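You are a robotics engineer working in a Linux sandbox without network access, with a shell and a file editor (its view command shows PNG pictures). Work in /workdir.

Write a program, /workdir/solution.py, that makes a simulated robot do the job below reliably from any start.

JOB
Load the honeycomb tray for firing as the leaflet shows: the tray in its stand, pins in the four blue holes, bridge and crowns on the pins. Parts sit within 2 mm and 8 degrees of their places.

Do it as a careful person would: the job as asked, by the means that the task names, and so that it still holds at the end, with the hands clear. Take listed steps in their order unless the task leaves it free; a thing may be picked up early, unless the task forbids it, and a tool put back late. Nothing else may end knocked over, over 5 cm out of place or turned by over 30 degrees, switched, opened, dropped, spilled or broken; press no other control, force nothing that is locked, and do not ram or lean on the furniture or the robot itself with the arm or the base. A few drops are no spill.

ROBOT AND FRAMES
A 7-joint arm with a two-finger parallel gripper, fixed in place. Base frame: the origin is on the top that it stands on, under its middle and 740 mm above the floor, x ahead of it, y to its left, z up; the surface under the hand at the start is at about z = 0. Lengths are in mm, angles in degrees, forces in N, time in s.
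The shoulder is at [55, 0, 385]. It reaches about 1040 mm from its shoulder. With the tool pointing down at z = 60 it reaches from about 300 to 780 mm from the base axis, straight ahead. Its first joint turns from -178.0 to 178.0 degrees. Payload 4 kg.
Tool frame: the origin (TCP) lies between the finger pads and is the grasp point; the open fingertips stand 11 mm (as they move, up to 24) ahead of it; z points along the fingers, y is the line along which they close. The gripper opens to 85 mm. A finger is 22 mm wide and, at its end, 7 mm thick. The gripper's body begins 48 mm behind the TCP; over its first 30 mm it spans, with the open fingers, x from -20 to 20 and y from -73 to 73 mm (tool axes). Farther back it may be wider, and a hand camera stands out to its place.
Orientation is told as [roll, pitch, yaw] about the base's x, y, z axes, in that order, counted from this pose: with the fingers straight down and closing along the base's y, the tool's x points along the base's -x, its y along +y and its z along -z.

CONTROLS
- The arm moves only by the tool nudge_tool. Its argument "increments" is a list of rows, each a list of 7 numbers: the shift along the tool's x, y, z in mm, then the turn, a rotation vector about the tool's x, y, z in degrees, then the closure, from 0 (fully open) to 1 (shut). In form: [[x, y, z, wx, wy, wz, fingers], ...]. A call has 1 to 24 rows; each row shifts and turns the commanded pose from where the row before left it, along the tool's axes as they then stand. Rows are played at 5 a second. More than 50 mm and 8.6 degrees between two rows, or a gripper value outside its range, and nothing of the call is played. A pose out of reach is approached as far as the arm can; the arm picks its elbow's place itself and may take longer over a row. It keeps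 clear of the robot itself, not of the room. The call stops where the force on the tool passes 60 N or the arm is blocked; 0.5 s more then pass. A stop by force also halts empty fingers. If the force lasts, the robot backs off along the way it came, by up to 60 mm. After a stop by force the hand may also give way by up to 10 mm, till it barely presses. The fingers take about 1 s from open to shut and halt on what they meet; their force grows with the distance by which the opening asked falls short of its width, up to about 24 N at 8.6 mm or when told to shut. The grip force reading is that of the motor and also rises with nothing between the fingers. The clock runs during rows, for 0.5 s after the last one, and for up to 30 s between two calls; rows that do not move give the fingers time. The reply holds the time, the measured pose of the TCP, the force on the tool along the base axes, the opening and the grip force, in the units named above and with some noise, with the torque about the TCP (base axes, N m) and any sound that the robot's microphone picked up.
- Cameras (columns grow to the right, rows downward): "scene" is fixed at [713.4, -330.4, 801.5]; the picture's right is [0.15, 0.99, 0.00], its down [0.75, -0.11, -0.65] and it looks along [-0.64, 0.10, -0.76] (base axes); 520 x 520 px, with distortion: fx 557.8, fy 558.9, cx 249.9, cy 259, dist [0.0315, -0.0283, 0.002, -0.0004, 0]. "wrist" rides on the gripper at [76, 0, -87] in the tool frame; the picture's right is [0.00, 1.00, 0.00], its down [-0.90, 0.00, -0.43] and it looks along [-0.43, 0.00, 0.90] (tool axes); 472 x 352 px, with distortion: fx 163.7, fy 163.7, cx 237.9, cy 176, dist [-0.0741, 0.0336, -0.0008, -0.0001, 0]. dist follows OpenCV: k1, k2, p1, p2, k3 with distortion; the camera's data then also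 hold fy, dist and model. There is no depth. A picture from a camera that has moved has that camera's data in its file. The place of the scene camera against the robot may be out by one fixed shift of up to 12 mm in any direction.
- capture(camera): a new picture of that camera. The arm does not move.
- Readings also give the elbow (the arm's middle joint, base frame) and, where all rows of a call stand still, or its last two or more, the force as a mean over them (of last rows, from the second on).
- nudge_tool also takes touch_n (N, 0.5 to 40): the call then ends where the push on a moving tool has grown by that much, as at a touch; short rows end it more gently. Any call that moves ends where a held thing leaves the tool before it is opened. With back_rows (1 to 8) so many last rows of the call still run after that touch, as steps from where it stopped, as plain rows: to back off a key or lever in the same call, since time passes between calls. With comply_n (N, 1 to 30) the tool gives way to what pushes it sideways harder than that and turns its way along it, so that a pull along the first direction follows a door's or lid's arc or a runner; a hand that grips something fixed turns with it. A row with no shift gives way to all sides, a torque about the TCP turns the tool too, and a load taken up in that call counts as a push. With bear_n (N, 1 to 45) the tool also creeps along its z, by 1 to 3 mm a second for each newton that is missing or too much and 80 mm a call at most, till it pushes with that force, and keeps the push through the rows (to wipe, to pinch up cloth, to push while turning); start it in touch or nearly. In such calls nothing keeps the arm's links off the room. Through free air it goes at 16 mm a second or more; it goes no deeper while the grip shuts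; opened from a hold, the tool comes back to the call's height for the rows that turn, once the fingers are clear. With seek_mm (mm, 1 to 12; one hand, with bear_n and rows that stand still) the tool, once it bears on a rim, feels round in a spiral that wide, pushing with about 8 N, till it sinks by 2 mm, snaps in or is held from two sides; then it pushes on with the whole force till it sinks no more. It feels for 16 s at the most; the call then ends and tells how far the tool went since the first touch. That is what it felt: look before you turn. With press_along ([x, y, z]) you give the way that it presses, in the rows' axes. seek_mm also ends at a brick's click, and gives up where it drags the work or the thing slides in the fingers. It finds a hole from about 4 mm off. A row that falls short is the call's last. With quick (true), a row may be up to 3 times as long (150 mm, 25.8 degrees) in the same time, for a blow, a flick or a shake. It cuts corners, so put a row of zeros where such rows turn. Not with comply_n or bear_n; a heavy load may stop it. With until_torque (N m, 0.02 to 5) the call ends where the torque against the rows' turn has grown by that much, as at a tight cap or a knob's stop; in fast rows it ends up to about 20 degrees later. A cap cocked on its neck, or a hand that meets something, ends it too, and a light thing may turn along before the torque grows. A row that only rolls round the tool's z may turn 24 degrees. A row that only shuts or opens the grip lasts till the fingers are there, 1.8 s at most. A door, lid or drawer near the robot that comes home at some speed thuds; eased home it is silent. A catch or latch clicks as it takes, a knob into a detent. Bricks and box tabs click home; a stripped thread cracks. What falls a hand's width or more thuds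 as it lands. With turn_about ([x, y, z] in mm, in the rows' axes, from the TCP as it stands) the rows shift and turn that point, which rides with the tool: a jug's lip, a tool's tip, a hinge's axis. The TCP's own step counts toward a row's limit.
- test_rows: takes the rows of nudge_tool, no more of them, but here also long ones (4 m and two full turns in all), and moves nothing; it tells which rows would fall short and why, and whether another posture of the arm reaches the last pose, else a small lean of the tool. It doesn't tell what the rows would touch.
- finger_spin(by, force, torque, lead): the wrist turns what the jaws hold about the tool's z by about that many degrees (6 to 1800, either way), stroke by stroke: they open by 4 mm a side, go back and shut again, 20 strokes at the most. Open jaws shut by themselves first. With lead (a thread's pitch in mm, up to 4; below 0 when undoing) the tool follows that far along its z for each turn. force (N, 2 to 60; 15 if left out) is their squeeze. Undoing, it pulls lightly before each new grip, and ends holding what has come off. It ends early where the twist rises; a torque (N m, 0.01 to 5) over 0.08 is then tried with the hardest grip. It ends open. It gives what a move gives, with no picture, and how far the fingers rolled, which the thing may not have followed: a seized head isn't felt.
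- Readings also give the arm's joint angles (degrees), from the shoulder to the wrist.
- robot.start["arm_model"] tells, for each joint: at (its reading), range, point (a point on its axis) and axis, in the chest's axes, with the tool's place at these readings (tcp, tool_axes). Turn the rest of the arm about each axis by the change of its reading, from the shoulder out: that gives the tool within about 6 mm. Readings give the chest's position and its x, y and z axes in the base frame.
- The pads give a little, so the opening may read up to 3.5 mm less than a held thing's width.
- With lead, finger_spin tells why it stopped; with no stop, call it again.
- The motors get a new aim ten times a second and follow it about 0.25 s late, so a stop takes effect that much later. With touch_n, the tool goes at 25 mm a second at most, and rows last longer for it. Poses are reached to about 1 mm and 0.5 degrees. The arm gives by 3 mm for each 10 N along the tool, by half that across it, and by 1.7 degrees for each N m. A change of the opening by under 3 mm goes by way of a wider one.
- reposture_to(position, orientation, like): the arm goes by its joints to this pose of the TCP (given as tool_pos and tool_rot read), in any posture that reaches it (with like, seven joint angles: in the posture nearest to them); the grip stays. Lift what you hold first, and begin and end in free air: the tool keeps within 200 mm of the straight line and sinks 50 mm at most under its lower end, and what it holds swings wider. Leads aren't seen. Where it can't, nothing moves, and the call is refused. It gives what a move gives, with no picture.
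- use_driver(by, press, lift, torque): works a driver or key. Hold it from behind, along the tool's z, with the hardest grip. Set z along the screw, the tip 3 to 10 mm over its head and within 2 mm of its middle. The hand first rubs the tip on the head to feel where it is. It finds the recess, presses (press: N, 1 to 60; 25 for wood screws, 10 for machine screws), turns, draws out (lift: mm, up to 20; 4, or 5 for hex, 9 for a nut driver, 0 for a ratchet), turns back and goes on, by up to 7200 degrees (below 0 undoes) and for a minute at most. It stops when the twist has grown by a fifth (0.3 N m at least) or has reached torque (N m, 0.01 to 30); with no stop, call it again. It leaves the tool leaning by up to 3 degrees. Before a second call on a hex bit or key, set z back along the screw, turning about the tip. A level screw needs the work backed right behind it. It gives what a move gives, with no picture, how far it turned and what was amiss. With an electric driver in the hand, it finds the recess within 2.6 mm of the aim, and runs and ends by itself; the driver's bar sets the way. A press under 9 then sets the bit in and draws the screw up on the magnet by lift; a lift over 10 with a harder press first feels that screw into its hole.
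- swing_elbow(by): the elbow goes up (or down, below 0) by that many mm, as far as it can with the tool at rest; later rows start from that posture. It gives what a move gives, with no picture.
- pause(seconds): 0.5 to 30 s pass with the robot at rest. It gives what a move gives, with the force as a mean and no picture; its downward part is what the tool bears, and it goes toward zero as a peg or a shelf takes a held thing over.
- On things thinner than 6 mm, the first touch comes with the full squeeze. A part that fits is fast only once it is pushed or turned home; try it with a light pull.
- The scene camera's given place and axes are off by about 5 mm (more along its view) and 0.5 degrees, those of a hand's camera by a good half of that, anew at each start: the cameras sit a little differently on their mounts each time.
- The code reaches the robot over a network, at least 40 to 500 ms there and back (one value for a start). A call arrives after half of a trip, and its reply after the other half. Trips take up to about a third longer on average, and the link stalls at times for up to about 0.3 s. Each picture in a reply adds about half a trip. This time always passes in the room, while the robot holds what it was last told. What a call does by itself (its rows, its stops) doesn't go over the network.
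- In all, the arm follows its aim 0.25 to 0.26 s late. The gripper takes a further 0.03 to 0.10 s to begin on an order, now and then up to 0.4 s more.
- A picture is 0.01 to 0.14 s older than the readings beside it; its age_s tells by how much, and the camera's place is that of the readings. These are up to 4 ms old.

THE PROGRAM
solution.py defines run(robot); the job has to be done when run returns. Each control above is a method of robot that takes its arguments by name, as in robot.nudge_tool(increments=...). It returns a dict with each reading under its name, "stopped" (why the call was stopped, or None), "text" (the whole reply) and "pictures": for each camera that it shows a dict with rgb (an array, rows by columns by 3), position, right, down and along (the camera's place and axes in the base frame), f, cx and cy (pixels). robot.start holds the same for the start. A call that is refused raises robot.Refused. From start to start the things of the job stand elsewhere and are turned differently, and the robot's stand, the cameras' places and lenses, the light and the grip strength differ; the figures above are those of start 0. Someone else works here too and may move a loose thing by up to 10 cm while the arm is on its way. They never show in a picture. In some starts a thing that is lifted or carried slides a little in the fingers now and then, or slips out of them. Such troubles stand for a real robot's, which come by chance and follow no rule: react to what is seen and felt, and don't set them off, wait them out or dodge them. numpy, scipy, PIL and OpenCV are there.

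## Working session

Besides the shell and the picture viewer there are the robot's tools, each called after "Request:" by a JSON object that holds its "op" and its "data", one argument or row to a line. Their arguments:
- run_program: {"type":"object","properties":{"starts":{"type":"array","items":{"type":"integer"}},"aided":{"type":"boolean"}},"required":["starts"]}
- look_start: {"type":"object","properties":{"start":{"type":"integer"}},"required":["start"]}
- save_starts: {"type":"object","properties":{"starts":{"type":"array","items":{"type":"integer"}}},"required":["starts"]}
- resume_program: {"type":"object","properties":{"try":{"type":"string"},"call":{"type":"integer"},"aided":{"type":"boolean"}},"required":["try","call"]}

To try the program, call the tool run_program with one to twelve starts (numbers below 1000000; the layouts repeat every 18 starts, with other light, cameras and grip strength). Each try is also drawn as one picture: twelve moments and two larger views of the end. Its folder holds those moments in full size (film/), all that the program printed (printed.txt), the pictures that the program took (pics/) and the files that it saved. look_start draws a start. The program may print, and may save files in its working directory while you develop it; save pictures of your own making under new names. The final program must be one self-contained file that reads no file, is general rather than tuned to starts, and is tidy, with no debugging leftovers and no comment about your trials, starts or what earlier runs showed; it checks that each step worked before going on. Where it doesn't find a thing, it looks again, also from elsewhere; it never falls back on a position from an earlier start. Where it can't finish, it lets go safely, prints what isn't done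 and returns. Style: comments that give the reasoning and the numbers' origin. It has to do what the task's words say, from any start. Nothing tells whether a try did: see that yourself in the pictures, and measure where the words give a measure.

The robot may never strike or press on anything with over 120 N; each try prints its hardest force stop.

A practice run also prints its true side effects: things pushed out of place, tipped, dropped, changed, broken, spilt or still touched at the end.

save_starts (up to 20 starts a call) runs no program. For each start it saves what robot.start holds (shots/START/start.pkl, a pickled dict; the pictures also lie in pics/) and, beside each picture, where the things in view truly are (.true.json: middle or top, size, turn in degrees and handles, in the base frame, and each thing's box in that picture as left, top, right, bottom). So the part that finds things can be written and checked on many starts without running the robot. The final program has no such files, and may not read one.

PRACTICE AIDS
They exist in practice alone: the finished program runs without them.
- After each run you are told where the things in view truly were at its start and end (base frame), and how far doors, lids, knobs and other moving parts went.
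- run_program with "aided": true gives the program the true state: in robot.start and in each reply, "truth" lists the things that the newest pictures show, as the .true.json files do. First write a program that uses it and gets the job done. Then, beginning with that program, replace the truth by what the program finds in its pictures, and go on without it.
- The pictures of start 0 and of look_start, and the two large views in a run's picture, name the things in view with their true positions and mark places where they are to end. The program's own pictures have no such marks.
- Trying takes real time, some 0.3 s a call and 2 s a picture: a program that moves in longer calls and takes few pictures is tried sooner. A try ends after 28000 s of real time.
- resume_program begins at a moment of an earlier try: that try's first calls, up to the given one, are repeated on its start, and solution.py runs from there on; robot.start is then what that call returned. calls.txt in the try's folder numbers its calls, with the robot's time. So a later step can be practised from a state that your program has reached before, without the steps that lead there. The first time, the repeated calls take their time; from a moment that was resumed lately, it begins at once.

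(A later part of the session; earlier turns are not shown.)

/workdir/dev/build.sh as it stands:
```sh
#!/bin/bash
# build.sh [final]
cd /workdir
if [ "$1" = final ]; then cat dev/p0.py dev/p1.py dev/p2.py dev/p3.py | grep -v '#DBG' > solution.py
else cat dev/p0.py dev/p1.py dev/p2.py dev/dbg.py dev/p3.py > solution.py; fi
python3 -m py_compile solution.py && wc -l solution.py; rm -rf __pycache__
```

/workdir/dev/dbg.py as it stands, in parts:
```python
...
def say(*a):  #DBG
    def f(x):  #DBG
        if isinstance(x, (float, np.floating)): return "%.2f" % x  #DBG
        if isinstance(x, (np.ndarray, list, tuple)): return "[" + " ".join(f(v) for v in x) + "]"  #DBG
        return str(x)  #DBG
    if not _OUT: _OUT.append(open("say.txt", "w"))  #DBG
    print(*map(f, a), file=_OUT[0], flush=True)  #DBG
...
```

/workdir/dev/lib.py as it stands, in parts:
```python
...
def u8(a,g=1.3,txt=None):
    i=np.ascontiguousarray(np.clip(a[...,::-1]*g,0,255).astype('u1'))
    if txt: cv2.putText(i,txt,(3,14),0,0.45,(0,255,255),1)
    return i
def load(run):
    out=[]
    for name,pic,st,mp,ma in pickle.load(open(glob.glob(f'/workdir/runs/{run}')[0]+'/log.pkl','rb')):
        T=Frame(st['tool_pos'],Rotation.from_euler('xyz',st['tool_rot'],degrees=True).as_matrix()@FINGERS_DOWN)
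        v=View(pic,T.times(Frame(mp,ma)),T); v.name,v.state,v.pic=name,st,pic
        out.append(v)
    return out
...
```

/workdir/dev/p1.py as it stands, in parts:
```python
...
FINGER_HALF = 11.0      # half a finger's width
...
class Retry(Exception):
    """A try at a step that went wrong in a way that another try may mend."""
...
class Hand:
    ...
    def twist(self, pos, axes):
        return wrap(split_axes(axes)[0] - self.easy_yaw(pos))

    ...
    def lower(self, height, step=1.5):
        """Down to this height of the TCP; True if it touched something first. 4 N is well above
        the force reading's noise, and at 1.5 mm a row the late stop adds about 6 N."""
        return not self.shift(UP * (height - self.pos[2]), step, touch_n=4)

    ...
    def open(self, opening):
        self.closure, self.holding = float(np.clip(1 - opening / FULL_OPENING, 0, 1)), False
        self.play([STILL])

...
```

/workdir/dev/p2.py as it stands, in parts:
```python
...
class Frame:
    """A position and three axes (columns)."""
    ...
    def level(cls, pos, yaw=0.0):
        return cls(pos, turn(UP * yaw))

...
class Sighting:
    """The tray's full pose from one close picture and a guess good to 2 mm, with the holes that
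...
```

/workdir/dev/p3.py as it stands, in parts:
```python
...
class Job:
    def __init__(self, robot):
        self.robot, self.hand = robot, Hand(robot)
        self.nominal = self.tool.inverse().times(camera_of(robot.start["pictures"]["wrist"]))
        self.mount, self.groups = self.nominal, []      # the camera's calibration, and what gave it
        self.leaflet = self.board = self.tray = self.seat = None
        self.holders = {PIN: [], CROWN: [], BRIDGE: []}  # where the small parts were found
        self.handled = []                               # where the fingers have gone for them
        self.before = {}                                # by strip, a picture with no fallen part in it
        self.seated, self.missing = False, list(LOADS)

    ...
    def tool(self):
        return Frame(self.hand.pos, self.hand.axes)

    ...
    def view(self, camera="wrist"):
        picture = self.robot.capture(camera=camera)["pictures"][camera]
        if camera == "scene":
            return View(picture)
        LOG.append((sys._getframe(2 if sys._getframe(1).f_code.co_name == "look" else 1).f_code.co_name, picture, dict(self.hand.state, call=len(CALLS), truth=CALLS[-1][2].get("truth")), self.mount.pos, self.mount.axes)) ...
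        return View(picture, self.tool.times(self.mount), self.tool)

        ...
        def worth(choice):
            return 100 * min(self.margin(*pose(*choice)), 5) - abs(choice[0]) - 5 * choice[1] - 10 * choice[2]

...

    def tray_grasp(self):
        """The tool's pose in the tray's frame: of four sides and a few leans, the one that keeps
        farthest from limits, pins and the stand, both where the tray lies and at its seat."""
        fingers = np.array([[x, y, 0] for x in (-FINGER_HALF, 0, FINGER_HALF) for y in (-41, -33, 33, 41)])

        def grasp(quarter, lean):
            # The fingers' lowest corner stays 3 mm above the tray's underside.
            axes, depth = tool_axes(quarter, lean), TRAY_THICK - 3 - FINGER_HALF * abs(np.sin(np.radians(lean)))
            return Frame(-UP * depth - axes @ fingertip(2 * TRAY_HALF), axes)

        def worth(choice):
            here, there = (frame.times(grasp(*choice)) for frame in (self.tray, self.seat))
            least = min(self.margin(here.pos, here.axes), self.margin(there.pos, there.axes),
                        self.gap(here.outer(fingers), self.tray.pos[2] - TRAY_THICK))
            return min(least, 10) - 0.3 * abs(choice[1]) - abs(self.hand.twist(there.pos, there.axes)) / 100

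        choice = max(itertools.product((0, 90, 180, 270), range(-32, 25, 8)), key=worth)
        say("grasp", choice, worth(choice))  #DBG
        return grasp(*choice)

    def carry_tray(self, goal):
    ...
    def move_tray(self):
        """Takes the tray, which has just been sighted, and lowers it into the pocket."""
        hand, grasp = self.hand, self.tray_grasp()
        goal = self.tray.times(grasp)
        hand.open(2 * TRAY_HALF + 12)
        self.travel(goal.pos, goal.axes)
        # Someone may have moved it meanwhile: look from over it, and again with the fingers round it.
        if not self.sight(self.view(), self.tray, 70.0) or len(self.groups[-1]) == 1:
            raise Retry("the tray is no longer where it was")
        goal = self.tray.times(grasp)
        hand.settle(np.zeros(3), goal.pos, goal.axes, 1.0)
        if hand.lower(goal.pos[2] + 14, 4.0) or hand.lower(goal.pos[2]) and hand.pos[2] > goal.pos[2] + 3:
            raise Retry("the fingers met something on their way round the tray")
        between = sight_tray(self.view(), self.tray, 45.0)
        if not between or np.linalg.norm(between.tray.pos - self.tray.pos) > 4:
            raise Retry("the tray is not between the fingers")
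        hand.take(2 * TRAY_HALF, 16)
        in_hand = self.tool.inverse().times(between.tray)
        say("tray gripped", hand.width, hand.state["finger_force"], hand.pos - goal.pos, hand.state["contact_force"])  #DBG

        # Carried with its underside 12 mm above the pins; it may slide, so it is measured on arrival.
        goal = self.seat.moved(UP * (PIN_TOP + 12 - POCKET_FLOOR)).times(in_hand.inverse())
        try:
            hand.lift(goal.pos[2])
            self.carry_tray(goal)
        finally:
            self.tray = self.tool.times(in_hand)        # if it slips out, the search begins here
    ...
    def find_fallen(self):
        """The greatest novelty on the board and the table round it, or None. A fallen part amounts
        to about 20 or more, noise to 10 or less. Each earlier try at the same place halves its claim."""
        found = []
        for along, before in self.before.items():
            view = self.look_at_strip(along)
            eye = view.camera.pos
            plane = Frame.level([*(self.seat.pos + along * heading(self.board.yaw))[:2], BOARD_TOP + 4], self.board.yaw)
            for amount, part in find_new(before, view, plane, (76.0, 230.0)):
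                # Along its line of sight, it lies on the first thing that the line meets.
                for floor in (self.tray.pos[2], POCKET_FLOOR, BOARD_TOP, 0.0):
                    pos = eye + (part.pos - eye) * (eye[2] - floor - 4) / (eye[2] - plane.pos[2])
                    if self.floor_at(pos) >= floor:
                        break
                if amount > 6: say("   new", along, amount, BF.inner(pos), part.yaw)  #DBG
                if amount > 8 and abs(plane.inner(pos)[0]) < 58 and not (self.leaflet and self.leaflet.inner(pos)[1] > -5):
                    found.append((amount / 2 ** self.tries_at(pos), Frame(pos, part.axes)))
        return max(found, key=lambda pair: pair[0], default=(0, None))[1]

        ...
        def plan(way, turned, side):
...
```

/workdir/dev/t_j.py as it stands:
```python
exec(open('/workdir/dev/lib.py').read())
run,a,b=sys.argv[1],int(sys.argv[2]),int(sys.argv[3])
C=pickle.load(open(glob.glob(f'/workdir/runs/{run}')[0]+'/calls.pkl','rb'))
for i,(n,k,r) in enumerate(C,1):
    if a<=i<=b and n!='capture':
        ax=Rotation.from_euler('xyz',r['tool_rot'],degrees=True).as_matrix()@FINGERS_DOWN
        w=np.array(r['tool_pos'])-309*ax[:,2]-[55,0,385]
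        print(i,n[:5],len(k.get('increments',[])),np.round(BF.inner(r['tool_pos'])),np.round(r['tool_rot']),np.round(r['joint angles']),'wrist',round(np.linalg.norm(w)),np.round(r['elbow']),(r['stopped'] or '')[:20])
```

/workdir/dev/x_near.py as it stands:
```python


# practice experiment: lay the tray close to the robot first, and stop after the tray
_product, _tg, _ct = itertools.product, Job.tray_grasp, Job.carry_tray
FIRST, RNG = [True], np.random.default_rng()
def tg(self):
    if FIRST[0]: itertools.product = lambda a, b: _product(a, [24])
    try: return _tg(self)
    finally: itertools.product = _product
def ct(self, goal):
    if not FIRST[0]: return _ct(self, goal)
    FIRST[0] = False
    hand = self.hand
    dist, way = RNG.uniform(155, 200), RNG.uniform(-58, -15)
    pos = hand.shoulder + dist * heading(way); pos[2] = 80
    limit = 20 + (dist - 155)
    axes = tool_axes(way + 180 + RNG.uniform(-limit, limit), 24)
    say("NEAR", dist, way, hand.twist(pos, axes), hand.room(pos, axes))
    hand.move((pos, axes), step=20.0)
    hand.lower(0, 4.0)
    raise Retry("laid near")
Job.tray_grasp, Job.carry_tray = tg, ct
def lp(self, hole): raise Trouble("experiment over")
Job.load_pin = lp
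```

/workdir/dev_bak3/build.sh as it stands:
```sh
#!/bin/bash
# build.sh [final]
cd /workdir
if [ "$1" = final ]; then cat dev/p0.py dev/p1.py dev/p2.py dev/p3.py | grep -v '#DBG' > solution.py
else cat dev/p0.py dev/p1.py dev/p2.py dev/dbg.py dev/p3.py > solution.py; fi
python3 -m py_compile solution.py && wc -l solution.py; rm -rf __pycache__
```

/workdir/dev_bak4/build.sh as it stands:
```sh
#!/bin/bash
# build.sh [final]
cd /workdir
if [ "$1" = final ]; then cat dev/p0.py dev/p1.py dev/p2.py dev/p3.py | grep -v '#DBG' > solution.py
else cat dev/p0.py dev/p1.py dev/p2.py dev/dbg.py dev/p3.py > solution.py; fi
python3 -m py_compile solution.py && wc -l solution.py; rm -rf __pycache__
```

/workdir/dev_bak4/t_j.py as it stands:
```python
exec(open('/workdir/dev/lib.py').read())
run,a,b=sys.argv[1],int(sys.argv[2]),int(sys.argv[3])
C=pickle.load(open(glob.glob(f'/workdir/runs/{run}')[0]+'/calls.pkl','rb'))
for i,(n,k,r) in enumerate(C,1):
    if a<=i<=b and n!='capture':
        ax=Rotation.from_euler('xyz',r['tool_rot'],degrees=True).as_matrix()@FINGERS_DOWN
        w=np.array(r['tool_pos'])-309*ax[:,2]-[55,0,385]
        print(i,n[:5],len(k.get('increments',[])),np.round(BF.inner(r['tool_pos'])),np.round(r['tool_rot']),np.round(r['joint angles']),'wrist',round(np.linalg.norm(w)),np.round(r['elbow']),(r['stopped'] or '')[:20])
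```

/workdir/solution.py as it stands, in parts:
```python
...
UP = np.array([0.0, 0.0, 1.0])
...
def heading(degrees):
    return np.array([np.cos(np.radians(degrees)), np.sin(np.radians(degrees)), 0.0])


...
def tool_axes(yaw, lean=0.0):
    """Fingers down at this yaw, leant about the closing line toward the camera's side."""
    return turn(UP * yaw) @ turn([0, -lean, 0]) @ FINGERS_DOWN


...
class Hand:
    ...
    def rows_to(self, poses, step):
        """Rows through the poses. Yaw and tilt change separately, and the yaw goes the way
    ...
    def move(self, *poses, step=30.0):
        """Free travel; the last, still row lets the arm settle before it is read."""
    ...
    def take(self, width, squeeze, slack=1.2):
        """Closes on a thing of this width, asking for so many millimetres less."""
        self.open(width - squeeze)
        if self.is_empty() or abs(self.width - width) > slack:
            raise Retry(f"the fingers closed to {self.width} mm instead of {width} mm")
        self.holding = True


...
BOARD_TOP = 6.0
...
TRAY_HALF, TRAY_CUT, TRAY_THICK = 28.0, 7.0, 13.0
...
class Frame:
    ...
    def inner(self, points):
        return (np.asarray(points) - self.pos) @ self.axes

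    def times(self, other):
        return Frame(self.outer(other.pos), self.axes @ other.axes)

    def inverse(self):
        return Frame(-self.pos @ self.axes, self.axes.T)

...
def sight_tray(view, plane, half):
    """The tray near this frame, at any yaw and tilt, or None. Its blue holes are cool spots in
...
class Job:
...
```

Request:
{"op": "run_program", "data": {
  "starts": [76,54,61,64,58,72],
  "aided": true
}}

```text
start 76: the program ran to its end; ended at 188 s after 100 calls; force stops 0; side effects: none; picture: runs/029_start76/film.png
truly, at the start (base frame, mm): honeycomb tray middle [199.0, -198.0, 7.0], turned -11.0 degrees; firing pin middle [226.0, -452.0, 20.0], turned -45.0 degrees; firing pin middle [204.0, -430.0, 20.0], turned -45.0 degrees; firing pin middle [181.0, -407.0, 20.0], turned -45.0 degrees; unglazed crown middle [57.0, -283.0, 19.0], turned 135.0 degrees; unglazed crown middle [29.0, -254.0, 19.0], turned 135.0 degrees; porcelain bridge middle [85.0, -226.0, 19.0], turned 135.0 degrees; leaflet middle [-48.0, -476.0, 133.0], turned 147.0 degrees; steel tray stand middle [145.0, -322.0, 16.0], turned 135.0 degrees; firing board middle [145.0, -322.0, 10.0], turned 135.0 degrees
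truly, at the end (base frame, mm): honeycomb tray middle [145.0, -322.0, 29.0], turned 135.0 degrees; firing pin middle [226.0, -452.0, 20.0], turned -45.0 degrees; firing pin middle [204.0, -430.0, 20.0], turned -45.0 degrees; firing pin middle [181.0, -407.0, 20.0], turned -45.0 degrees; unglazed crown middle [57.0, -283.0, 19.0], turned 135.0 degrees; unglazed crown middle [29.0, -254.0, 19.0], turned 135.0 degrees; porcelain bridge middle [85.0, -226.0, 19.0], turned 135.0 degrees; steel tray stand middle [145.0, -322.0, 16.0], turned 135.0 degrees; firing board middle [145.0, -322.0, 10.0], turned 135.0 degrees; leaflet middle [-48.0, -476.0, 133.0], turned 147.0 degrees
retry: laid near
Stopped: experiment over. Not in place: pin, pin, pin, pin, bridge, crown, crown.

start 54: the program ran to its end; ended at 196 s after 102 calls; force stops 0; side effects: none; picture: runs/029_start54/film.png
truly, at the start (base frame, mm): honeycomb tray middle [226.0, -206.0, 7.0], turned -5.0 degrees; firing pin middle [226.0, -452.0, 20.0], turned -45.0 degrees; firing pin middle [204.0, -430.0, 20.0], turned -45.0 degrees; firing pin middle [181.0, -407.0, 20.0], turned -45.0 degrees; firing pin middle [249.0, -475.0, 20.0], turned -45.0 degrees; unglazed crown middle [57.0, -283.0, 19.0], turned 135.0 degrees; unglazed crown middle [29.0, -254.0, 19.0], turned 135.0 degrees; porcelain bridge middle [85.0, -226.0, 19.0], turned 135.0 degrees; leaflet middle [-29.0, -507.0, 133.0], turned 133.0 degrees; steel tray stand middle [145.0, -322.0, 16.0], turned 135.0 degrees; firing board middle [145.0, -322.0, 10.0], turned 135.0 degrees
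truly, at the end (base frame, mm): honeycomb tray middle [145.0, -322.0, 29.0], turned 135.0 degrees; firing pin middle [226.0, -452.0, 20.0], turned -45.0 degrees; firing pin middle [204.0, -430.0, 20.0], turned -45.0 degrees; firing pin middle [181.0, -407.0, 20.0], turned -45.0 degrees; firing pin middle [249.0, -475.0, 20.0], turned -45.0 degrees; unglazed crown middle [57.0, -283.0, 19.0], turned 135.0 degrees; unglazed crown middle [29.0, -254.0, 19.0], turned 135.0 degrees; porcelain bridge middle [85.0, -226.0, 19.0], turned 135.0 degrees; steel tray stand middle [145.0, -322.0, 16.0], turned 135.0 degrees; firing board middle [145.0, -322.0, 10.0], turned 135.0 degrees; leaflet middle [-29.0, -507.0, 133.0], turned 133.0 degrees
retry: laid near
Stopped: experiment over. Not in place: pin, pin, pin, pin, bridge, crown, crown.

start 61: the program ran to its end; ended at 202 s after 100 calls; force stops 0; side effects: none; picture: runs/029_start61/film.png
truly, at the start (base frame, mm): honeycomb tray middle [243.0, -238.0, 7.0], turned -140.0 degrees; firing pin middle [226.0, -452.0, 20.0], turned -45.0 degrees; firing pin middle [204.0, -430.0, 20.0], turned -45.0 degrees; firing pin middle [181.0, -407.0, 20.0], turned -45.0 degrees; firing pin middle [249.0, -475.0, 20.0], turned -45.0 degrees; unglazed crown middle [57.0, -283.0, 19.0], turned 135.0 degrees; unglazed crown middle [29.0, -254.0, 19.0], turned 135.0 degrees; porcelain bridge middle [85.0, -226.0, 19.0], turned 135.0 degrees; leaflet middle [-47.0, -490.0, 133.0], turned 125.0 degrees
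truly, at the end (base frame, mm): honeycomb tray middle [145.0, -322.0, 29.0], turned 135.0 degrees; firing pin middle [226.0, -452.0, 20.0], turned -45.0 degrees; firing pin middle [204.0, -430.0, 20.0], turned -45.0 degrees; firing pin middle [181.0, -407.0, 20.0], turned -45.0 degrees; firing pin middle [249.0, -475.0, 20.0], turned -45.0 degrees; unglazed crown middle [57.0, -283.0, 19.0], turned 135.0 degrees; unglazed crown middle [29.0, -254.0, 19.0], turned 135.0 degrees; porcelain bridge middle [85.0, -226.0, 19.0], turned 135.0 degrees; steel tray stand middle [145.0, -322.0, 16.0], turned 135.0 degrees; firing board middle [145.0, -322.0, 10.0], turned 135.0 degrees; leaflet middle [-47.0, -490.0, 133.0], turned 125.0 degrees
retry: laid near
Stopped: experiment over. Not in place: pin, pin, pin, pin, bridge, crown, crown.

start 64: the program ran to its end; ended at 610 s after 231 calls; force stops 0; side effects: none; picture: runs/029_start64/film.png
truly, at the start (base frame, mm): honeycomb tray middle [325.0, -257.0, 7.0], turned -12.0 degrees; firing pin middle [226.0, -453.0, 20.0], turned -45.0 degrees; firing pin middle [204.0, -430.0, 20.0], turned -45.0 degrees; firing pin middle [249.0, -475.0, 20.0], turned -45.0 degrees; unglazed crown middle [57.0, -283.0, 19.0], turned 135.0 degrees; porcelain bridge middle [85.0, -226.0, 19.0], turned 135.0 degrees; steel tray stand middle [145.0, -322.0, 16.0], turned 135.0 degrees; folded teal shirt middle [470.0, -652.0, 29.0], turned 136.0 degrees; firing board middle [145.0, -322.0, 10.0], turned 135.0 degrees; folded teal shirt middle [467.0, -659.0, 9.0], turned 134.0 degrees
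truly, at the end (base frame, mm): honeycomb tray middle [145.0, -322.0, 29.0], turned 135.0 degrees; firing pin middle [226.0, -453.0, 20.0], turned -45.0 degrees; firing pin middle [204.0, -430.0, 20.0], turned -45.0 degrees; firing pin middle [181.0, -407.0, 20.0], turned -45.0 degrees; firing pin middle [249.0, -475.0, 20.0], turned -45.0 degrees; unglazed crown middle [57.0, -283.0, 19.0], turned 135.0 degrees; porcelain bridge middle [85.0, -226.0, 19.0], turned 135.0 degrees; steel tray stand middle [145.0, -322.0, 16.0], turned 135.0 degrees; firing board middle [145.0, -322.0, 10.0], turned 135.0 degrees; leaflet middle [-58.0, -527.0, 133.0], turned 134.0 degrees
retry: the tray is not between the fingers
retry: the tray is not between the fingers
retry: the tray is not between the fingers
retry: the tray is not between the fingers
retry: the tray is not between the fingers
retry: laid near
retry: the tray is not between the fingers
Stopped: experiment over. Not in place: pin, pin, pin, pin, bridge, crown, crown.

start 58: the program ran to its end; ended at 221 s after 101 calls; force stops 0; side effects: none; picture: runs/029_start58/film.png
truly, at the start (base frame, mm): honeycomb tray middle [199.0, -198.0, 7.0], turned -11.0 degrees; unglazed crown middle [57.0, -283.0, 19.0], turned 135.0 degrees; unglazed crown middle [29.0, -254.0, 19.0], turned 135.0 degrees; porcelain bridge middle [85.0, -226.0, 19.0], turned 135.0 degrees; steel tray stand middle [145.0, -322.0, 16.0], turned 135.0 degrees; firing board middle [145.0, -322.0, 10.0], turned 135.0 degrees; leaflet middle [-48.0, -476.0, 133.0], turned 147.0 degrees; folded teal shirt middle [470.0, -652.0, 29.0], turned 136.0 degrees; folded teal shirt middle [467.0, -659.0, 9.0], turned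 134.0 degrees
truly, at the end (base frame, mm): honeycomb tray middle [145.0, -322.0, 29.0], turned 135.0 degrees; firing pin middle [204.0, -430.0, 20.0], turned -45.0 degrees; firing pin middle [181.0, -407.0, 20.0], turned -45.0 degrees; unglazed crown middle [57.0, -283.0, 19.0], turned 135.0 degrees; unglazed crown middle [29.0, -254.0, 19.0], turned 135.0 degrees; porcelain bridge middle [85.0, -226.0, 19.0], turned 135.0 degrees; steel tray stand middle [145.0, -322.0, 16.0], turned 135.0 degrees; firing board middle [145.0, -322.0, 10.0], turned 135.0 degrees; leaflet middle [-48.0, -476.0, 133.0], turned 147.0 degrees
retry: laid near
Stopped: experiment over. Not in place: pin, pin, pin, pin, bridge, crown, crown.

start 72: the program ran to its end; ended at 586 s after 215 calls; force stops 0; side effects: none; picture: runs/029_start72/film.png
truly, at the start (base frame, mm): honeycomb tray middle [226.0, -206.0, 7.0], turned -5.0 degrees; firing pin middle [226.0, -453.0, 20.0], turned -45.0 degrees; firing pin middle [204.0, -430.0, 20.0], turned -45.0 degrees; firing pin middle [181.0, -407.0, 20.0], turned -45.0 degrees; firing pin middle [249.0, -475.0, 20.0], turned -45.0 degrees; unglazed crown middle [57.0, -283.0, 19.0], turned 135.0 degrees; unglazed crown middle [28.0, -254.0, 19.0], turned 135.0 degrees; porcelain bridge middle [85.0, -226.0, 19.0], turned 135.0 degrees
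truly, at the end (base frame, mm): honeycomb tray middle [168.0, -143.0, 7.0], turned 70.0 degrees; firing pin middle [226.0, -453.0, 20.0], turned -45.0 degrees; firing pin middle [204.0, -430.0, 20.0], turned -45.0 degrees; firing pin middle [181.0, -407.0, 20.0], turned -45.0 degrees; firing pin middle [249.0, -475.0, 20.0], turned -45.0 degrees; unglazed crown middle [57.0, -283.0, 19.0], turned 135.0 degrees; unglazed crown middle [28.0, -254.0, 19.0], turned 135.0 degrees; porcelain bridge middle [85.0, -226.0, 19.0], turned 135.0 degrees; steel tray stand middle [145.0, -322.0, 16.0], turned 135.0 degrees; firing board middle [145.0, -322.0, 10.0], turned 135.0 degrees; leaflet middle [-29.0, -507.0, 133.0], turned 133.0 degrees
retry: laid near
retry: the fingers closed to 40.0 mm instead of 56.0 mm
retry: the fingers closed to 39.9 mm instead of 56.0 mm
retry: the fingers closed to 40.1 mm instead of 56.0 mm
retry: the fingers closed to 39.4 mm instead of 56.0 mm
retry: the fingers closed to 39.2 mm instead of 56.0 mm
retry: the fingers closed to 39.7 mm instead of 56.0 mm
retry: the fingers closed to 39.3 mm instead of 56.0 mm
Stopped: the fingers closed to 39.3 mm instead of 56.0 mm. Not in place: tray, pin, pin, pin, pin, bridge, crown, crown.
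```

```bash
cd /workdir; for s in 76 54 61 58; do echo == $s; grep "NEAR\|^grasp\|straigh\|  ! \|tray down" runs/029_start$s/say.txt | grep -v "row 1$" | cut -c1-150; done; for s in 64 72; do echo == $s; cut -c1-190 runs/029_start$s/say.txt | grep -v "^board\|^leaflet\|pocket \|^holders\|mount\|elbow\|row 1$" | head -34; done
```

```text
== 76
grasp [90 24] 1.61
NEAR 198.75 -49.02 -34.55 43.37
grasp [90 16] 2.94
tray down [-0.32 -0.79 0.95] [-0.50 0.80 1.10]
== 54
grasp [90 24] 1.61
NEAR 196.48 -54.46 -46.33 30.34
grasp [270 -24] 2.19
tray down [-0.07 0.32 1.84] [0.30 0.00 1.00]
== 61
grasp [0 24] 2.50
NEAR 195.19 -23.51 48.42 26.90
grasp [0 24] 2.50
tray down [-0.37 0.31 0.22] [-0.70 0.60 1.30]
== 58
grasp [90 24] 1.61
NEAR 194.68 -22.20 44.85 30.15
grasp [0 24] 2.51
tray down [-0.13 0.05 2.21] [0.80 0.00 0.30]
== 64
tray? wrist [327.61 -254.50 16.00] 0.71
seated? None 0.39
grasp [270 24] 2.21
RETRY the tray is not between the fingers [326.70 -248.40 26.10] [-76.44 -180.52 26.10]
seated? [-81.34 -173.54 -21.95] 0.21
grasp [270 24] 2.21
RETRY the tray is not between the fingers [326.60 -249.60 24.50] [-77.22 -179.61 24.50]
seated? [-80.50 -174.00 -21.90] 0.13
grasp [270 24] 2.21
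RETRY the tray is not between the fingers [325.90 -248.50 26.10] [-75.94 -179.89 26.10]
seated? [-81.01 -173.86 -22.00] 0.13
grasp [270 24] 2.21
RETRY the tray is not between the fingers [326.10 -247.40 25.10] [-75.31 -180.81 25.10]
seated? [-81.29 -173.59 -21.95] 0.11
grasp [270 24] 2.21
RETRY the tray is not between the fingers [327.10 -248.70 25.00] [-76.93 -180.60 25.00]
   straighten [-79.00 17.80 -4.80 121.80 2.30 40.40 -2.40] [80.40 -125.80 785.80] [-0.31 0.67 0.20]
seated? [-80.29 -173.92 -22.10] 0.14
grasp [270 24] 2.21
tray gripped 56.00 31.20 [0.18 0.30 0.34] [-0.10 0.40 1.80]
NEAR 190.30 -32.53 46.28 24.52
RETRY laid near [221.50 -103.30 25.50] [100.55 -208.74 25.50]
seated? [105.58 -200.94 -21.95] 0.37
grasp [270 24] 2.21
RETRY the tray is not between the fingers [222.00 -103.30 24.60] [100.20 -209.09 24.60]
seated? [14.41 -161.59 -22.10] 0.46
grasp [270 0] 9.14
tray gripped 55.90 31.10 [0.83 -0.54 0.61] [0.50 0.10 -0.20]
in hand [-0.57 -0.78 10.03] [-0.50 0.03 9.64]
tray down [0.18 -0.20 2.06] [0.40 0.00 1.30]
seated? [-0.36 -0.15 0.05] 0.13
inspect [0.00 0.00 0.00 0.00] [0.20 0.01 0.00] -0.07 0.09
== 72
tray? wrist [228.63 -208.17 16.00] 0.60
seated? None 0.70
grasp [90 24] 1.61
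tray gripped 56.30 28.00 [0.86 -0.20 0.21] [0.60 -1.40 0.70]
NEAR 184.06 -51.70 31.53 31.35
RETRY laid near [175.60 -145.80 27.40] [102.95 -146.23 27.40]
seated? [109.92 -143.05 -22.35] 0.31
grasp [0 24] 2.51
  ! 59  out of reach, approached as far as the arm can: row 6 (row 6: the arm would meet the robot's body; short by 2.0 mm and 0.0 degrees)
  ! 60  out of reach, approached as far as the arm can: row 1 (row 1: the arm would meet the robot's body; short by 0.0 mm and 0.0 degrees)
  ! 61  out of reach, approached as far as the arm can: row 1 (row 1: the arm would meet the robot's body; short by 1.0 mm and 0.0 degrees)
RETRY the fingers closed to 40.0 mm instead of 56.0 mm [165.30 -150.60 70.20] [106.84 -135.55 70.20]
seated? [110.55 -142.32 -22.42] 0.07
grasp [0 24] 2.51
  ! 83  out of reach, approached as far as the arm can: row 7 (row 7: the arm would meet the robot's body; short by 3.0 mm and 0.0 degrees)
  ! 84  out of reach, approached as far as the arm can: row 1 (row 1: the arm would meet the robot's body; short by 0.0 mm and 0.0 degrees)
  ! 85  out of reach, approached as far as the arm can: row 1 (row 1: the arm would meet the robot's body; short by 1.0 mm and 0.0 degrees)
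RETRY the fingers closed to 39.9 mm instead of 56.0 mm [165.00 -150.40 69.90] [107.20 -135.48 69.90]
seated? [110.80 -142.52 -22.56] 0.12
grasp [0 24] 2.51
  ! 107  out of reach, approached as far as the arm can: row 7 (row 7: the arm would meet the robot's body; short by 3.0 mm and 0.0 degrees)
  ! 108  out of reach, approached as far as the arm can: row 1 (row 1: the arm would meet the robot's body; short by 1.0 mm and 0.0 degrees)
  ! 109  out of reach, approached as far as the arm can: row 1 (row 1: the arm would meet the robot's body; short by 1.0 mm and 0.0 degrees)
RETRY the fingers closed to 40.1 mm instead of 56.0 mm [165.00 -150.00 71.50] [107.48 -135.76 71.50]
seated? [111.13 -142.38 -22.54] 0.09
grasp [0 24] 2.51
  ! 131  out of reach, approached as far as the arm can: row 7 (row 7: the arm would meet the robot's body; short by 4.0 mm and 0.0 degrees)
  ! 132  out of reach, approached as far as the arm can: row 1 (row 1: the arm would meet the robot's body; short by 1.0 mm and 0.0 degrees)
  ! 133  out of reach, approached as far as the arm can: row 1 (row 1: the arm would meet the robot's body; short by 1.0 mm and 0.0 degrees)
RETRY the fingers closed to 39.4 mm instead of 56.0 mm [164.50 -150.20 72.70] [107.69 -135.27 72.70]
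seated? [110.93 -142.82 -22.70] 0.10
grasp [0 24] 2.51
  ! 153  out of reach, approached as far as the arm can: row 21 (row 21: the arm would meet the robot's body; short by 3.0 mm and 2.0 degrees)
  ! 156  out of reach, approached as far as the arm can: row 7 (row 7: the arm would meet the robot's body; short by 3.0 mm and 0.0 degrees)
```

```bash
cd /workdir; grep -A3 "not between" runs/025_start64/say.txt | cut -c1-150; python3 dev/t_j.py 029_start72 55 62 | cut -c1-150; cat > /tmp/probe.py <<'E'

def run(robot):
    job = Job(robot); hand = job.hand
    pos = np.array([166.0, -148, 95])
    hand.move((np.array([250.0, -250, 200]), tool_axes(130)))
    for yaw, lean in ((70, 24), (160, 24), (160, 16), (-20, -24), (250, -24), (70, 16)):
        axes = tool_axes(yaw, lean)
        rows = [[float(v) for v in r] + [0.2] for r in hand.rows_to([(pos, axes), (pos - UP * 70, axes)], 50.0)]
        if len(rows) > 24: print(yaw, lean, "too many", len(rows)); continue
        r = robot.test_rows(increments=rows)
        print(yaw, lean, len(rows), {k: v for k, v in r.items() if k != "pictures"})
E
bash dev/build.sh; cat /tmp/probe.py >> solution.py
```

```text
RETRY the tray is not between the fingers [325.60 -256.20 21.40] [-81.18 -174.23 21.40]
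   mount [5 1] [76.64 0.34 -84.79] [0.01 0.31 0.04] tray [341.07 -321.36 12.93] -12.17 [-0.09 0.42 0.00]
   mount [5 2] [76.81 0.81 -84.83] [-0.10 0.15 0.06] tray [340.81 -320.95 12.77] -12.07 [0.11 -0.35 0.00]
   mount [5 3] [76.96 0.93 -84.75] [-0.13 0.11 0.03] tray [340.85 -320.88 12.58] -12.11 [0.20 -0.16 0.00]
56 nudge 1 [ 2. 76. 96.] [  -0.    0. -135.] [-100.   44.  -21.  120.   38.   24.   94.] wrist 377 [   3. -282.  692.] 
57 nudge 22 [ 107. -136.   94.] [ -0. -24.  70.] [-79.  43.  -2. 139. -34.  21.   1.] wrist 275 [ 111. -286.  692.] 
59 nudge 14 [ 107. -136.   72.] [ -0. -24.  70.] [-82.  48.  -5. 139. -36.  16.   3.] wrist 277 [ 100. -311.  665.] 
60 nudge 24 [ 107. -136.   71.] [ -0. -24.  70.] [-82.  48.  -5. 139. -36.  16.   3.] wrist 277 [  99. -312.  666.] 
61 nudge 8 [ 107. -136.   70.] [ -0. -24.  70.] [-82.  49.  -5. 139. -36.  16.   4.] wrist 277 [  99. -314.  668.] 
1457 solution.py
```

Request:
{"op": "run_program", "data": {
  "starts": [72],
  "aided": true
}}

```text
start 72: the program ran to its end; ended at 8 s after 7 calls; force stops 0; side effects: none; picture: runs/030_start72/film.png
truly, at the start (base frame, mm): honeycomb tray middle [226.0, -206.0, 7.0], turned -5.0 degrees; firing pin middle [226.0, -453.0, 20.0], turned -45.0 degrees; firing pin middle [204.0, -430.0, 20.0], turned -45.0 degrees; firing pin middle [181.0, -407.0, 20.0], turned -45.0 degrees; firing pin middle [249.0, -475.0, 20.0], turned -45.0 degrees; unglazed crown middle [57.0, -283.0, 19.0], turned 135.0 degrees; unglazed crown middle [28.0, -254.0, 19.0], turned 135.0 degrees; porcelain bridge middle [85.0, -226.0, 19.0], turned 135.0 degrees
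truly, at the end (base frame, mm): honeycomb tray middle [226.0, -206.0, 7.0], turned -5.0 degrees; firing pin middle [226.0, -453.0, 20.0], turned -45.0 degrees; firing pin middle [204.0, -430.0, 20.0], turned -45.0 degrees; firing pin middle [181.0, -407.0, 20.0], turned -45.0 degrees; firing pin middle [249.0, -475.0, 20.0], turned -45.0 degrees; unglazed crown middle [57.0, -283.0, 19.0], turned 135.0 degrees; unglazed crown middle [28.0, -254.0, 19.0], turned 135.0 degrees; porcelain bridge middle [85.0, -226.0, 19.0], turned 135.0 degrees; steel tray stand middle [145.0, -322.0, 16.0], turned 135.0 degrees; firing board middle [145.0, -322.0, 10.0], turned 135.0 degrees; leaflet middle [-29.0, -507.0, 133.0], turned 133.0 degrees
'tilt': 0, 'foot_top_z': [14.0, 23.0]}, {'name': 'steel tray stand', 'centre': [145.0, -322.0, 16.0], 'size': [92.0, 92.0, 20.0], 'yaw': 135.0, 'tilt': 0, 'foot_top_z': [6.0, 27.0]}, {'name': 'firing board', 'centre': [145.0, -322.0, 10.0], 'size': [400.0, 150.0, 19.0], 'yaw': 135.0, 'tilt': 0, 'foot_top_z': [0.0, 19.0]}, {'name': 'leaflet', 'centre': [-29.0, -507.0, 133.0], 'size': [420.0, 193.0, 265.0], 'yaw': 133.0, 'tilt': 0, 'foot_top_z': [0.0, 265.0]}]}
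70 16 11 {'stopped': None, 'text': "would fall short: row 9 (row 9: the arm would meet the robot's body; short by 9.0 mm and 3.0 degrees; no clear posture reaches the last pose from here; it does with the tool turned by [13.0, 6.0, 3.0] degrees about the base axes)", 'would fall short': "row 9 (row 9: the arm would meet the robot's body; short by 9.0 mm and 3.0 degrees; no clear posture reaches the last pose from here; it does with the tool turned by [13.0, 6.0, 3.0] degrees about the base axes)", 'truth': [{'name': 'honeycomb tray', 'centre': [226.0, -206.0, 7.0], 'size': [56.0, 56.0, 13.0], 'yaw': -5.0, 'tilt': 0, 'foot_top_z': [0.0, 13.0]}, {'name': 'firing pin', 'centre': [226.0, -453.0, 20.0], 'size': [5.0, 5.0, 25.0], 'yaw': -45.0, 'tilt': 0, 'foot_top_z': [7.0, 32.0]}, {'name': 'firing pin', 'centre': [204.0, -430.0, 20.0], 'size': [5.0, 5.0, 25.0], 'yaw': -45.0, 'tilt': 0, 'foot_top_z': [7.0, 32.0]}, {'name': 'firing pin', 'centre': [181.0, -407.0, 20.0], 'size': [5.0, 5.0, 25.0], 'yaw': -45.0, 'tilt': 0, 'foot_top_z': [7.0, 32.0]}, {'name': 'firing pin', 'centre': [249.0, -475.0, 20.0], 'size': [5.0, 5.0, 25.0], 'yaw': -45.0, 'tilt': 0, 'foot_top_z': [7.0, 32.0]}, {'name': 'unglazed crown', 'centre': [57.0, -283.0, 19.0], 'size': [8.0, 10.0, 9.0], 'yaw': 135.0, 'tilt': 0, 'foot_top_z': [14.0, 23.0]}, {'name': 'unglazed crown', 'centre': [28.0, -254.0, 19.0], 'size': [8.0, 10.0, 9.0], 'yaw': 135.0, 'tilt': 0, 'foot_top_z': [14.0, 23.0]}, {'name': 'porcelain bridge', 'centre': [85.0, -226.0, 19.0], 'size': [26.0, 10.0, 9.0], 'yaw': 135.0, 'tilt': 0, 'foot_top_z': [14.0, 23.0]}, {'name': 'steel tray stand', 'centre': [145.0, -322.0, 16.0], 'size': [92.0, 92.0, 20.0], 'yaw': 135.0, 'tilt': 0, 'foot_top_z': [6.0, 27.0]}, {'name': 'firing board', 'centre': [145.0, -322.0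, 10.0], 'size': [400.0, 150.0, 19.0], 'yaw': 135.0, 'tilt': 0, 'foot_top_z': [0.0, 19.0]}, {'name': 'leaflet', 'centre': [-29.0, -507.0, 133.0], 'size': [420.0, 193.0, 265.0], 'yaw': 133.0, 'tilt': 0, 'foot_top_z': [0.0, 265.0]}]}
```

View /workdir/start0/pics/000_scene.png

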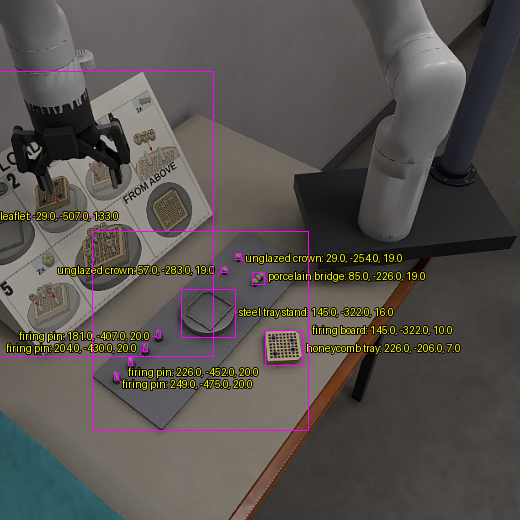

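```bash
cd /workdir; cut -c1-260 runs/030_start72/printed.txt | sed "s/'truth.*//"; grep -n "def tray_grasp" -A22 dev/p3.py | head -5; python3 - <<'E'
p=open('dev/p3.py').read()
old=p[p.index('    def tray_grasp(self):'):p.index('        fingers = np.array([[x, y, 0] for x in (-FINGER_HALF, 0')]
new='''    def tray_grasp(self):
        """The tool's pose in the tray's frame: of four sides and a few leans, the one that keeps
        farthest from limits, pins and the stand, both where the tray lies and at its seat. A side
        that has failed at this place loses 8 mm of its claim, and that very grasp 3 mm more."""
'''
p=p.replace(old,new)
old=p[p.index('            return min(least, 10) - 0.3'):p.index('        say("grasp", choice')]
new='''            failed = sum(8 * (other[0] == choice[0]) + 3 * (other == choice)
                         for place, other in self.tray_grasps if np.linalg.norm(place - self.tray.pos) < 4)
            return min(least, 10) - 0.3 * abs(choice[1]) - abs(self.hand.twist(there.pos, there.axes)) / 100 - failed

        choice = max(itertools.product((0, 90, 180, 270), range(-32, 25, 8)), key=worth)
'''
p=p.replace(old,new)
p=p.replace('''        say("grasp", choice, worth(choice))  #DBG
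''','''        say("grasp", choice, worth(choice))  #DBG
        self.tray_grasps.append((self.tray.pos, choice))
''')
p=p.replace('''        self.before = {}   ''','''        self.tray_grasps = []                           # where the tray lay, and the grasp tried there
        self.before = {}   ''')
old='''        if hand.lower(goal.pos[2] + 14, 4.0) or hand.lower(goal.pos[2]) and hand.pos[2] > goal.pos[2] + 3:
            raise Retry("the fingers met something on their way round the tray")
'''
new='''        if not hand.lower(goal.pos[2] + 14, 4.0) and hand.pos[2] < goal.pos[2] + 17:
            hand.lower(goal.pos[2])
        if hand.pos[2] > goal.pos[2] + 3:
            raise Retry("the fingers did not get down round the tray")
'''
assert old in p; p=p.replace(old,new)
open('dev/p3.py','w').write(p)
E
python3 - <<'E'
exec(open('/workdir/dev/lib.py').read())
V=load('029_start64')
vs=[v for v in V if v.name=='move_tray']
print([(v.state['call'],np.round(v.tool.pos)) for v in vs][:4])
v=vs[1]; T=Frame.level([325,-257,13],-12)
s=Sighting(v,T); print(s.miss,len(s.holes))
cv2.imwrite('/workdir/pics/a.png',np.hstack([u8(v.rgb,1.0),cv2.resize(u8(v.plan(T,45,0.25),1.0),(352,352))]))
E
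```

```text
70 24 11 {'stopped': None, 'text': "would fall short: row 9 (row 9: the arm would meet the robot's body; short by 9.0 mm and 4.0 degrees; no clear posture reaches the last pose from here; it does with the tool turned by [5.0, 13.0, 6.0] degrees about the base 
160 24 8 {'stopped': None, 'text': 'every row is in reach', 'every row is in reach': '', 
160 16 7 {'stopped': None, 'text': 'every row is in reach', 'every row is in reach': '', 
-20 -24 23 {'stopped': None, 'text': 'every row is in reach', 'every row is in reach': '', 
250 -24 19 {'stopped': None, 'text': "would fall short: row 17, 18, 19 (row 17: the arm would meet the robot's body; short by 8.0 mm and 6.0 degrees; no clear posture reaches the last pose from here; it does with the tool turned by [5.0, 13.0, 6.0] degrees abo
70 16 11 {'stopped': None, 'text': "would fall short: row 9 (row 9: the arm would meet the robot's body; short by 9.0 mm and 3.0 degrees; no clear posture reaches the last pose from here; it does with the tool turned by [13.0, 6.0, 3.0] degrees about the base 
235:    def tray_grasp(self):
236-        """The tool's pose in the tray's frame: of four sides and a few leans, the one that keeps
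237-        farthest from limits, pins and the stand, both where the tray lies and at its seat."""
238-        fingers = np.array([[x, y, 0] for x in (-FINGER_HALF, 0, FINGER_HALF) for y in (-41, -33, 33, 41)])
239-
[(28, array([ 325., -247.,   95.])), (32, array([ 327., -248.,   26.])), (50, array([ 328., -246.,   95.])), (54, array([ 327., -250.,   24.]))]
inf 25
```

View /workdir/pics/a.png

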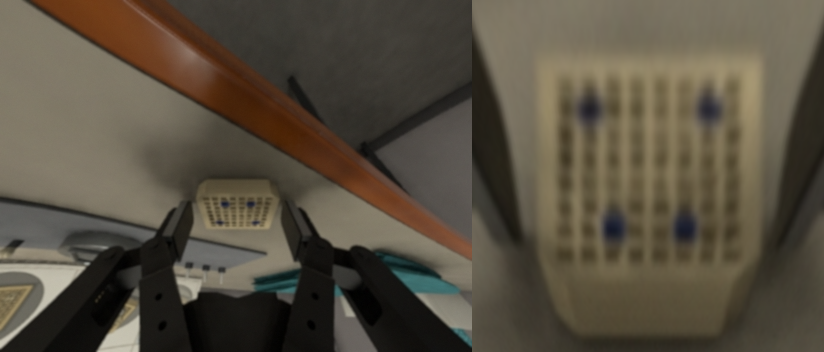

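```bash
cd /workdir; python3 - <<'E'
p=open('dev/p3.py').read()
old=p[p.index('            failed = sum(8 *'):p.index('            return min(least, 10) - 0.3')]
p=p.replace(old,'''            penalty = sum(8 * (other[0] == choice[0]) + 3 * (other == choice) for other in failed)
''').replace(" / 100 - failed"," / 100 - penalty").replace("def tray_grasp(self):","def tray_grasp(self, failed):")
old='''        hand, grasp = self.hand, self.tray_grasp()
'''
new='''        failed = [choice for place, choice in self.tray_grasps if np.linalg.norm(place - self.tray.pos) < 4]
        hand, grasp = self.hand, self.tray_grasp(failed)
'''
assert old in p; p=p.replace(old,new)
old=p[p.index('        between = sight_tray(self.view(), self.tray, 45.0)'):p.index('        say("tray gripped"')]
new='''        # A steeply leant camera may not resolve the holes; at a second try the grip's width has to do.
        between = sight_tray(self.view(), self.tray, 45.0)
        tray = between.tray if between else self.tray
        if not (between or failed) or np.linalg.norm(tray.pos - self.tray.pos) > 4:
            raise Retry("the tray is not seen between the fingers")
        hand.take(2 * TRAY_HALF, 16)
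        in_hand = self.tool.inverse().times(tray)
'''
p=p.replace(old,new)
old='''            plane = Frame.level([*(self.seat.pos + along * heading(self.board.yaw))[:2], BOARD_TOP + 4], self.board.yaw)
'''
new='''            middle = self.seat.pos + along * heading(self.board.yaw)
            plane = Frame.level([*middle[:2], BOARD_TOP + 4], self.board.yaw)
'''
assert old in p; p=p.replace(old,new)
old='''                if amount > 8 and abs(plane.inner(pos)[0]) < 58 and not (self.leaflet and self.leaflet.inner(pos)[1] > -5):
'''
new='''                on_leaflet = self.leaflet and self.leaflet.inner(pos)[1] > -5
                if amount > 8 and abs(plane.inner(pos)[0]) < 58 and not on_leaflet:
'''
assert old in p; p=p.replace(old,new)
open('dev/p3.py','w').write(p)
E
sed -i 's/def tg(self):/def tg(self, failed):/; s/_tg(self)/_tg(self, failed)/; s/RNG.uniform(155, 200), RNG.uniform(-58, -15)/RNG.uniform(172, 190), RNG.uniform(-58, -35)/; s/limit = 20 + (dist - 155)/limit = 40/; s/way + 180 + RNG.uniform(-limit, limit)/way + 180 + RNG.uniform(0, limit)/' dev/x_near.py; bash dev/build.sh; cat dev/x_near.py >> solution.py
```

```text
1468 solution.py
```

Request:
{"op": "run_program", "data": {
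  "starts": [64,72,76,79],
  "aided": true
}}

```text
start 64: the program ran to its end; ended at 263 s after 119 calls; force stops 0; side effects: none; picture: runs/031_start64/film.png
truly, at the start (base frame, mm): honeycomb tray middle [325.0, -257.0, 7.0], turned -12.0 degrees; firing pin middle [226.0, -453.0, 20.0], turned -45.0 degrees; firing pin middle [204.0, -430.0, 20.0], turned -45.0 degrees; firing pin middle [249.0, -475.0, 20.0], turned -45.0 degrees; unglazed crown middle [57.0, -283.0, 19.0], turned 135.0 degrees; porcelain bridge middle [85.0, -226.0, 19.0], turned 135.0 degrees; steel tray stand middle [145.0, -322.0, 16.0], turned 135.0 degrees; folded teal shirt middle [470.0, -652.0, 29.0], turned 136.0 degrees; firing board middle [145.0, -322.0, 10.0], turned 135.0 degrees; folded teal shirt middle [467.0, -659.0, 9.0], turned 134.0 degrees
truly, at the end (base frame, mm): honeycomb tray middle [145.0, -322.0, 29.0], turned 135.0 degrees; firing pin middle [226.0, -453.0, 20.0], turned -45.0 degrees; firing pin middle [204.0, -430.0, 20.0], turned -45.0 degrees; firing pin middle [181.0, -407.0, 20.0], turned -45.0 degrees; firing pin middle [249.0, -475.0, 20.0], turned -45.0 degrees; unglazed crown middle [57.0, -283.0, 19.0], turned 135.0 degrees; unglazed crown middle [28.0, -254.0, 19.0], turned 135.0 degrees; porcelain bridge middle [85.0, -226.0, 19.0], turned 135.0 degrees; steel tray stand middle [145.0, -322.0, 16.0], turned 135.0 degrees; firing board middle [145.0, -322.0, 10.0], turned 135.0 degrees; leaflet middle [-58.0, -527.0, 133.0], turned 134.0 degrees
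retry: laid near
retry: the tray is not seen between the fingers
Stopped: experiment over. Not in place: pin, pin, pin, pin, bridge, crown, crown.

start 72: the program ran to its end; ended at 227 s after 101 calls; force stops 0; side effects: none; picture: runs/031_start72/film.png
truly, at the start (base frame, mm): honeycomb tray middle [226.0, -206.0, 7.0], turned -5.0 degrees; firing pin middle [226.0, -453.0, 20.0], turned -45.0 degrees; firing pin middle [204.0, -430.0, 20.0], turned -45.0 degrees; firing pin middle [181.0, -407.0, 20.0], turned -45.0 degrees; firing pin middle [249.0, -475.0, 20.0], turned -45.0 degrees; unglazed crown middle [57.0, -283.0, 19.0], turned 135.0 degrees; unglazed crown middle [28.0, -254.0, 19.0], turned 135.0 degrees; porcelain bridge middle [85.0, -226.0, 19.0], turned 135.0 degrees
truly, at the end (base frame, mm): honeycomb tray middle [145.0, -322.0, 29.0], turned 135.0 degrees; firing pin middle [226.0, -453.0, 20.0], turned -45.0 degrees; firing pin middle [204.0, -430.0, 20.0], turned -45.0 degrees; firing pin middle [181.0, -407.0, 20.0], turned -45.0 degrees; firing pin middle [249.0, -475.0, 20.0], turned -45.0 degrees; unglazed crown middle [57.0, -283.0, 19.0], turned 135.0 degrees; unglazed crown middle [28.0, -254.0, 19.0], turned 135.0 degrees; porcelain bridge middle [85.0, -226.0, 19.0], turned 135.0 degrees; steel tray stand middle [145.0, -322.0, 16.0], turned 135.0 degrees; firing board middle [145.0, -322.0, 10.0], turned 135.0 degrees; leaflet middle [-29.0, -507.0, 133.0], turned 133.0 degrees
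retry: laid near
Stopped: experiment over. Not in place: pin, pin, pin, pin, bridge, crown, crown.

start 76: the program ran to its end; ended at 187 s after 99 calls; force stops 0; side effects: none; picture: runs/031_start76/film.png
truly, at the start (base frame, mm): honeycomb tray middle [199.0, -198.0, 7.0], turned -11.0 degrees; firing pin middle [226.0, -452.0, 20.0], turned -45.0 degrees; firing pin middle [204.0, -430.0, 20.0], turned -45.0 degrees; firing pin middle [181.0, -407.0, 20.0], turned -45.0 degrees; unglazed crown middle [57.0, -283.0, 19.0], turned 135.0 degrees; unglazed crown middle [29.0, -254.0, 19.0], turned 135.0 degrees; porcelain bridge middle [85.0, -226.0, 19.0], turned 135.0 degrees; leaflet middle [-48.0, -476.0, 133.0], turned 147.0 degrees; steel tray stand middle [145.0, -322.0, 16.0], turned 135.0 degrees; firing board middle [145.0, -322.0, 10.0], turned 135.0 degrees
truly, at the end (base frame, mm): honeycomb tray middle [145.0, -322.0, 29.0], turned 135.0 degrees; firing pin middle [226.0, -452.0, 20.0], turned -45.0 degrees; firing pin middle [204.0, -430.0, 20.0], turned -45.0 degrees; firing pin middle [181.0, -407.0, 20.0], turned -45.0 degrees; unglazed crown middle [57.0, -283.0, 19.0], turned 135.0 degrees; unglazed crown middle [29.0, -254.0, 19.0], turned 135.0 degrees; porcelain bridge middle [85.0, -226.0, 19.0], turned 135.0 degrees; steel tray stand middle [145.0, -322.0, 16.0], turned 135.0 degrees; firing board middle [145.0, -322.0, 10.0], turned 135.0 degrees; leaflet middle [-48.0, -476.0, 133.0], turned 147.0 degrees
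retry: laid near
Stopped: experiment over. Not in place: pin, pin, pin, pin, bridge, crown, crown.

start 79: the program ran to its end; ended at 196 s after 96 calls; force stops 0; side effects: none; picture: runs/031_start79/film.png
truly, at the start (base frame, mm): honeycomb tray middle [243.0, -238.0, 7.0], turned -140.0 degrees; firing pin middle [226.0, -452.0, 20.0], turned -45.0 degrees; firing pin middle [204.0, -430.0, 20.0], turned -45.0 degrees; firing pin middle [181.0, -407.0, 20.0], turned -45.0 degrees; firing pin middle [249.0, -475.0, 20.0], turned -45.0 degrees; unglazed crown middle [57.0, -283.0, 19.0], turned 135.0 degrees; unglazed crown middle [29.0, -254.0, 19.0], turned 135.0 degrees; porcelain bridge middle [85.0, -226.0, 19.0], turned 135.0 degrees; steel tray stand middle [145.0, -322.0, 16.0], turned 135.0 degrees; leaflet middle [-47.0, -490.0, 133.0], turned 125.0 degrees; firing board middle [145.0, -322.0, 10.0], turned 135.0 degrees
truly, at the end (base frame, mm): honeycomb tray middle [145.0, -322.0, 29.0], turned 135.0 degrees; firing pin middle [226.0, -452.0, 20.0], turned -45.0 degrees; firing pin middle [204.0, -430.0, 20.0], turned -45.0 degrees; firing pin middle [181.0, -407.0, 20.0], turned -45.0 degrees; firing pin middle [249.0, -475.0, 20.0], turned -45.0 degrees; unglazed crown middle [57.0, -283.0, 19.0], turned 135.0 degrees; unglazed crown middle [29.0, -254.0, 19.0], turned 135.0 degrees; porcelain bridge middle [85.0, -226.0, 19.0], turned 135.0 degrees; steel tray stand middle [145.0, -322.0, 16.0], turned 135.0 degrees; firing board middle [145.0, -322.0, 10.0], turned 135.0 degrees; leaflet middle [-47.0, -490.0, 133.0], turned 125.0 degrees
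retry: laid near
Stopped: experiment over. Not in place: pin, pin, pin, pin, bridge, crown, crown.
```

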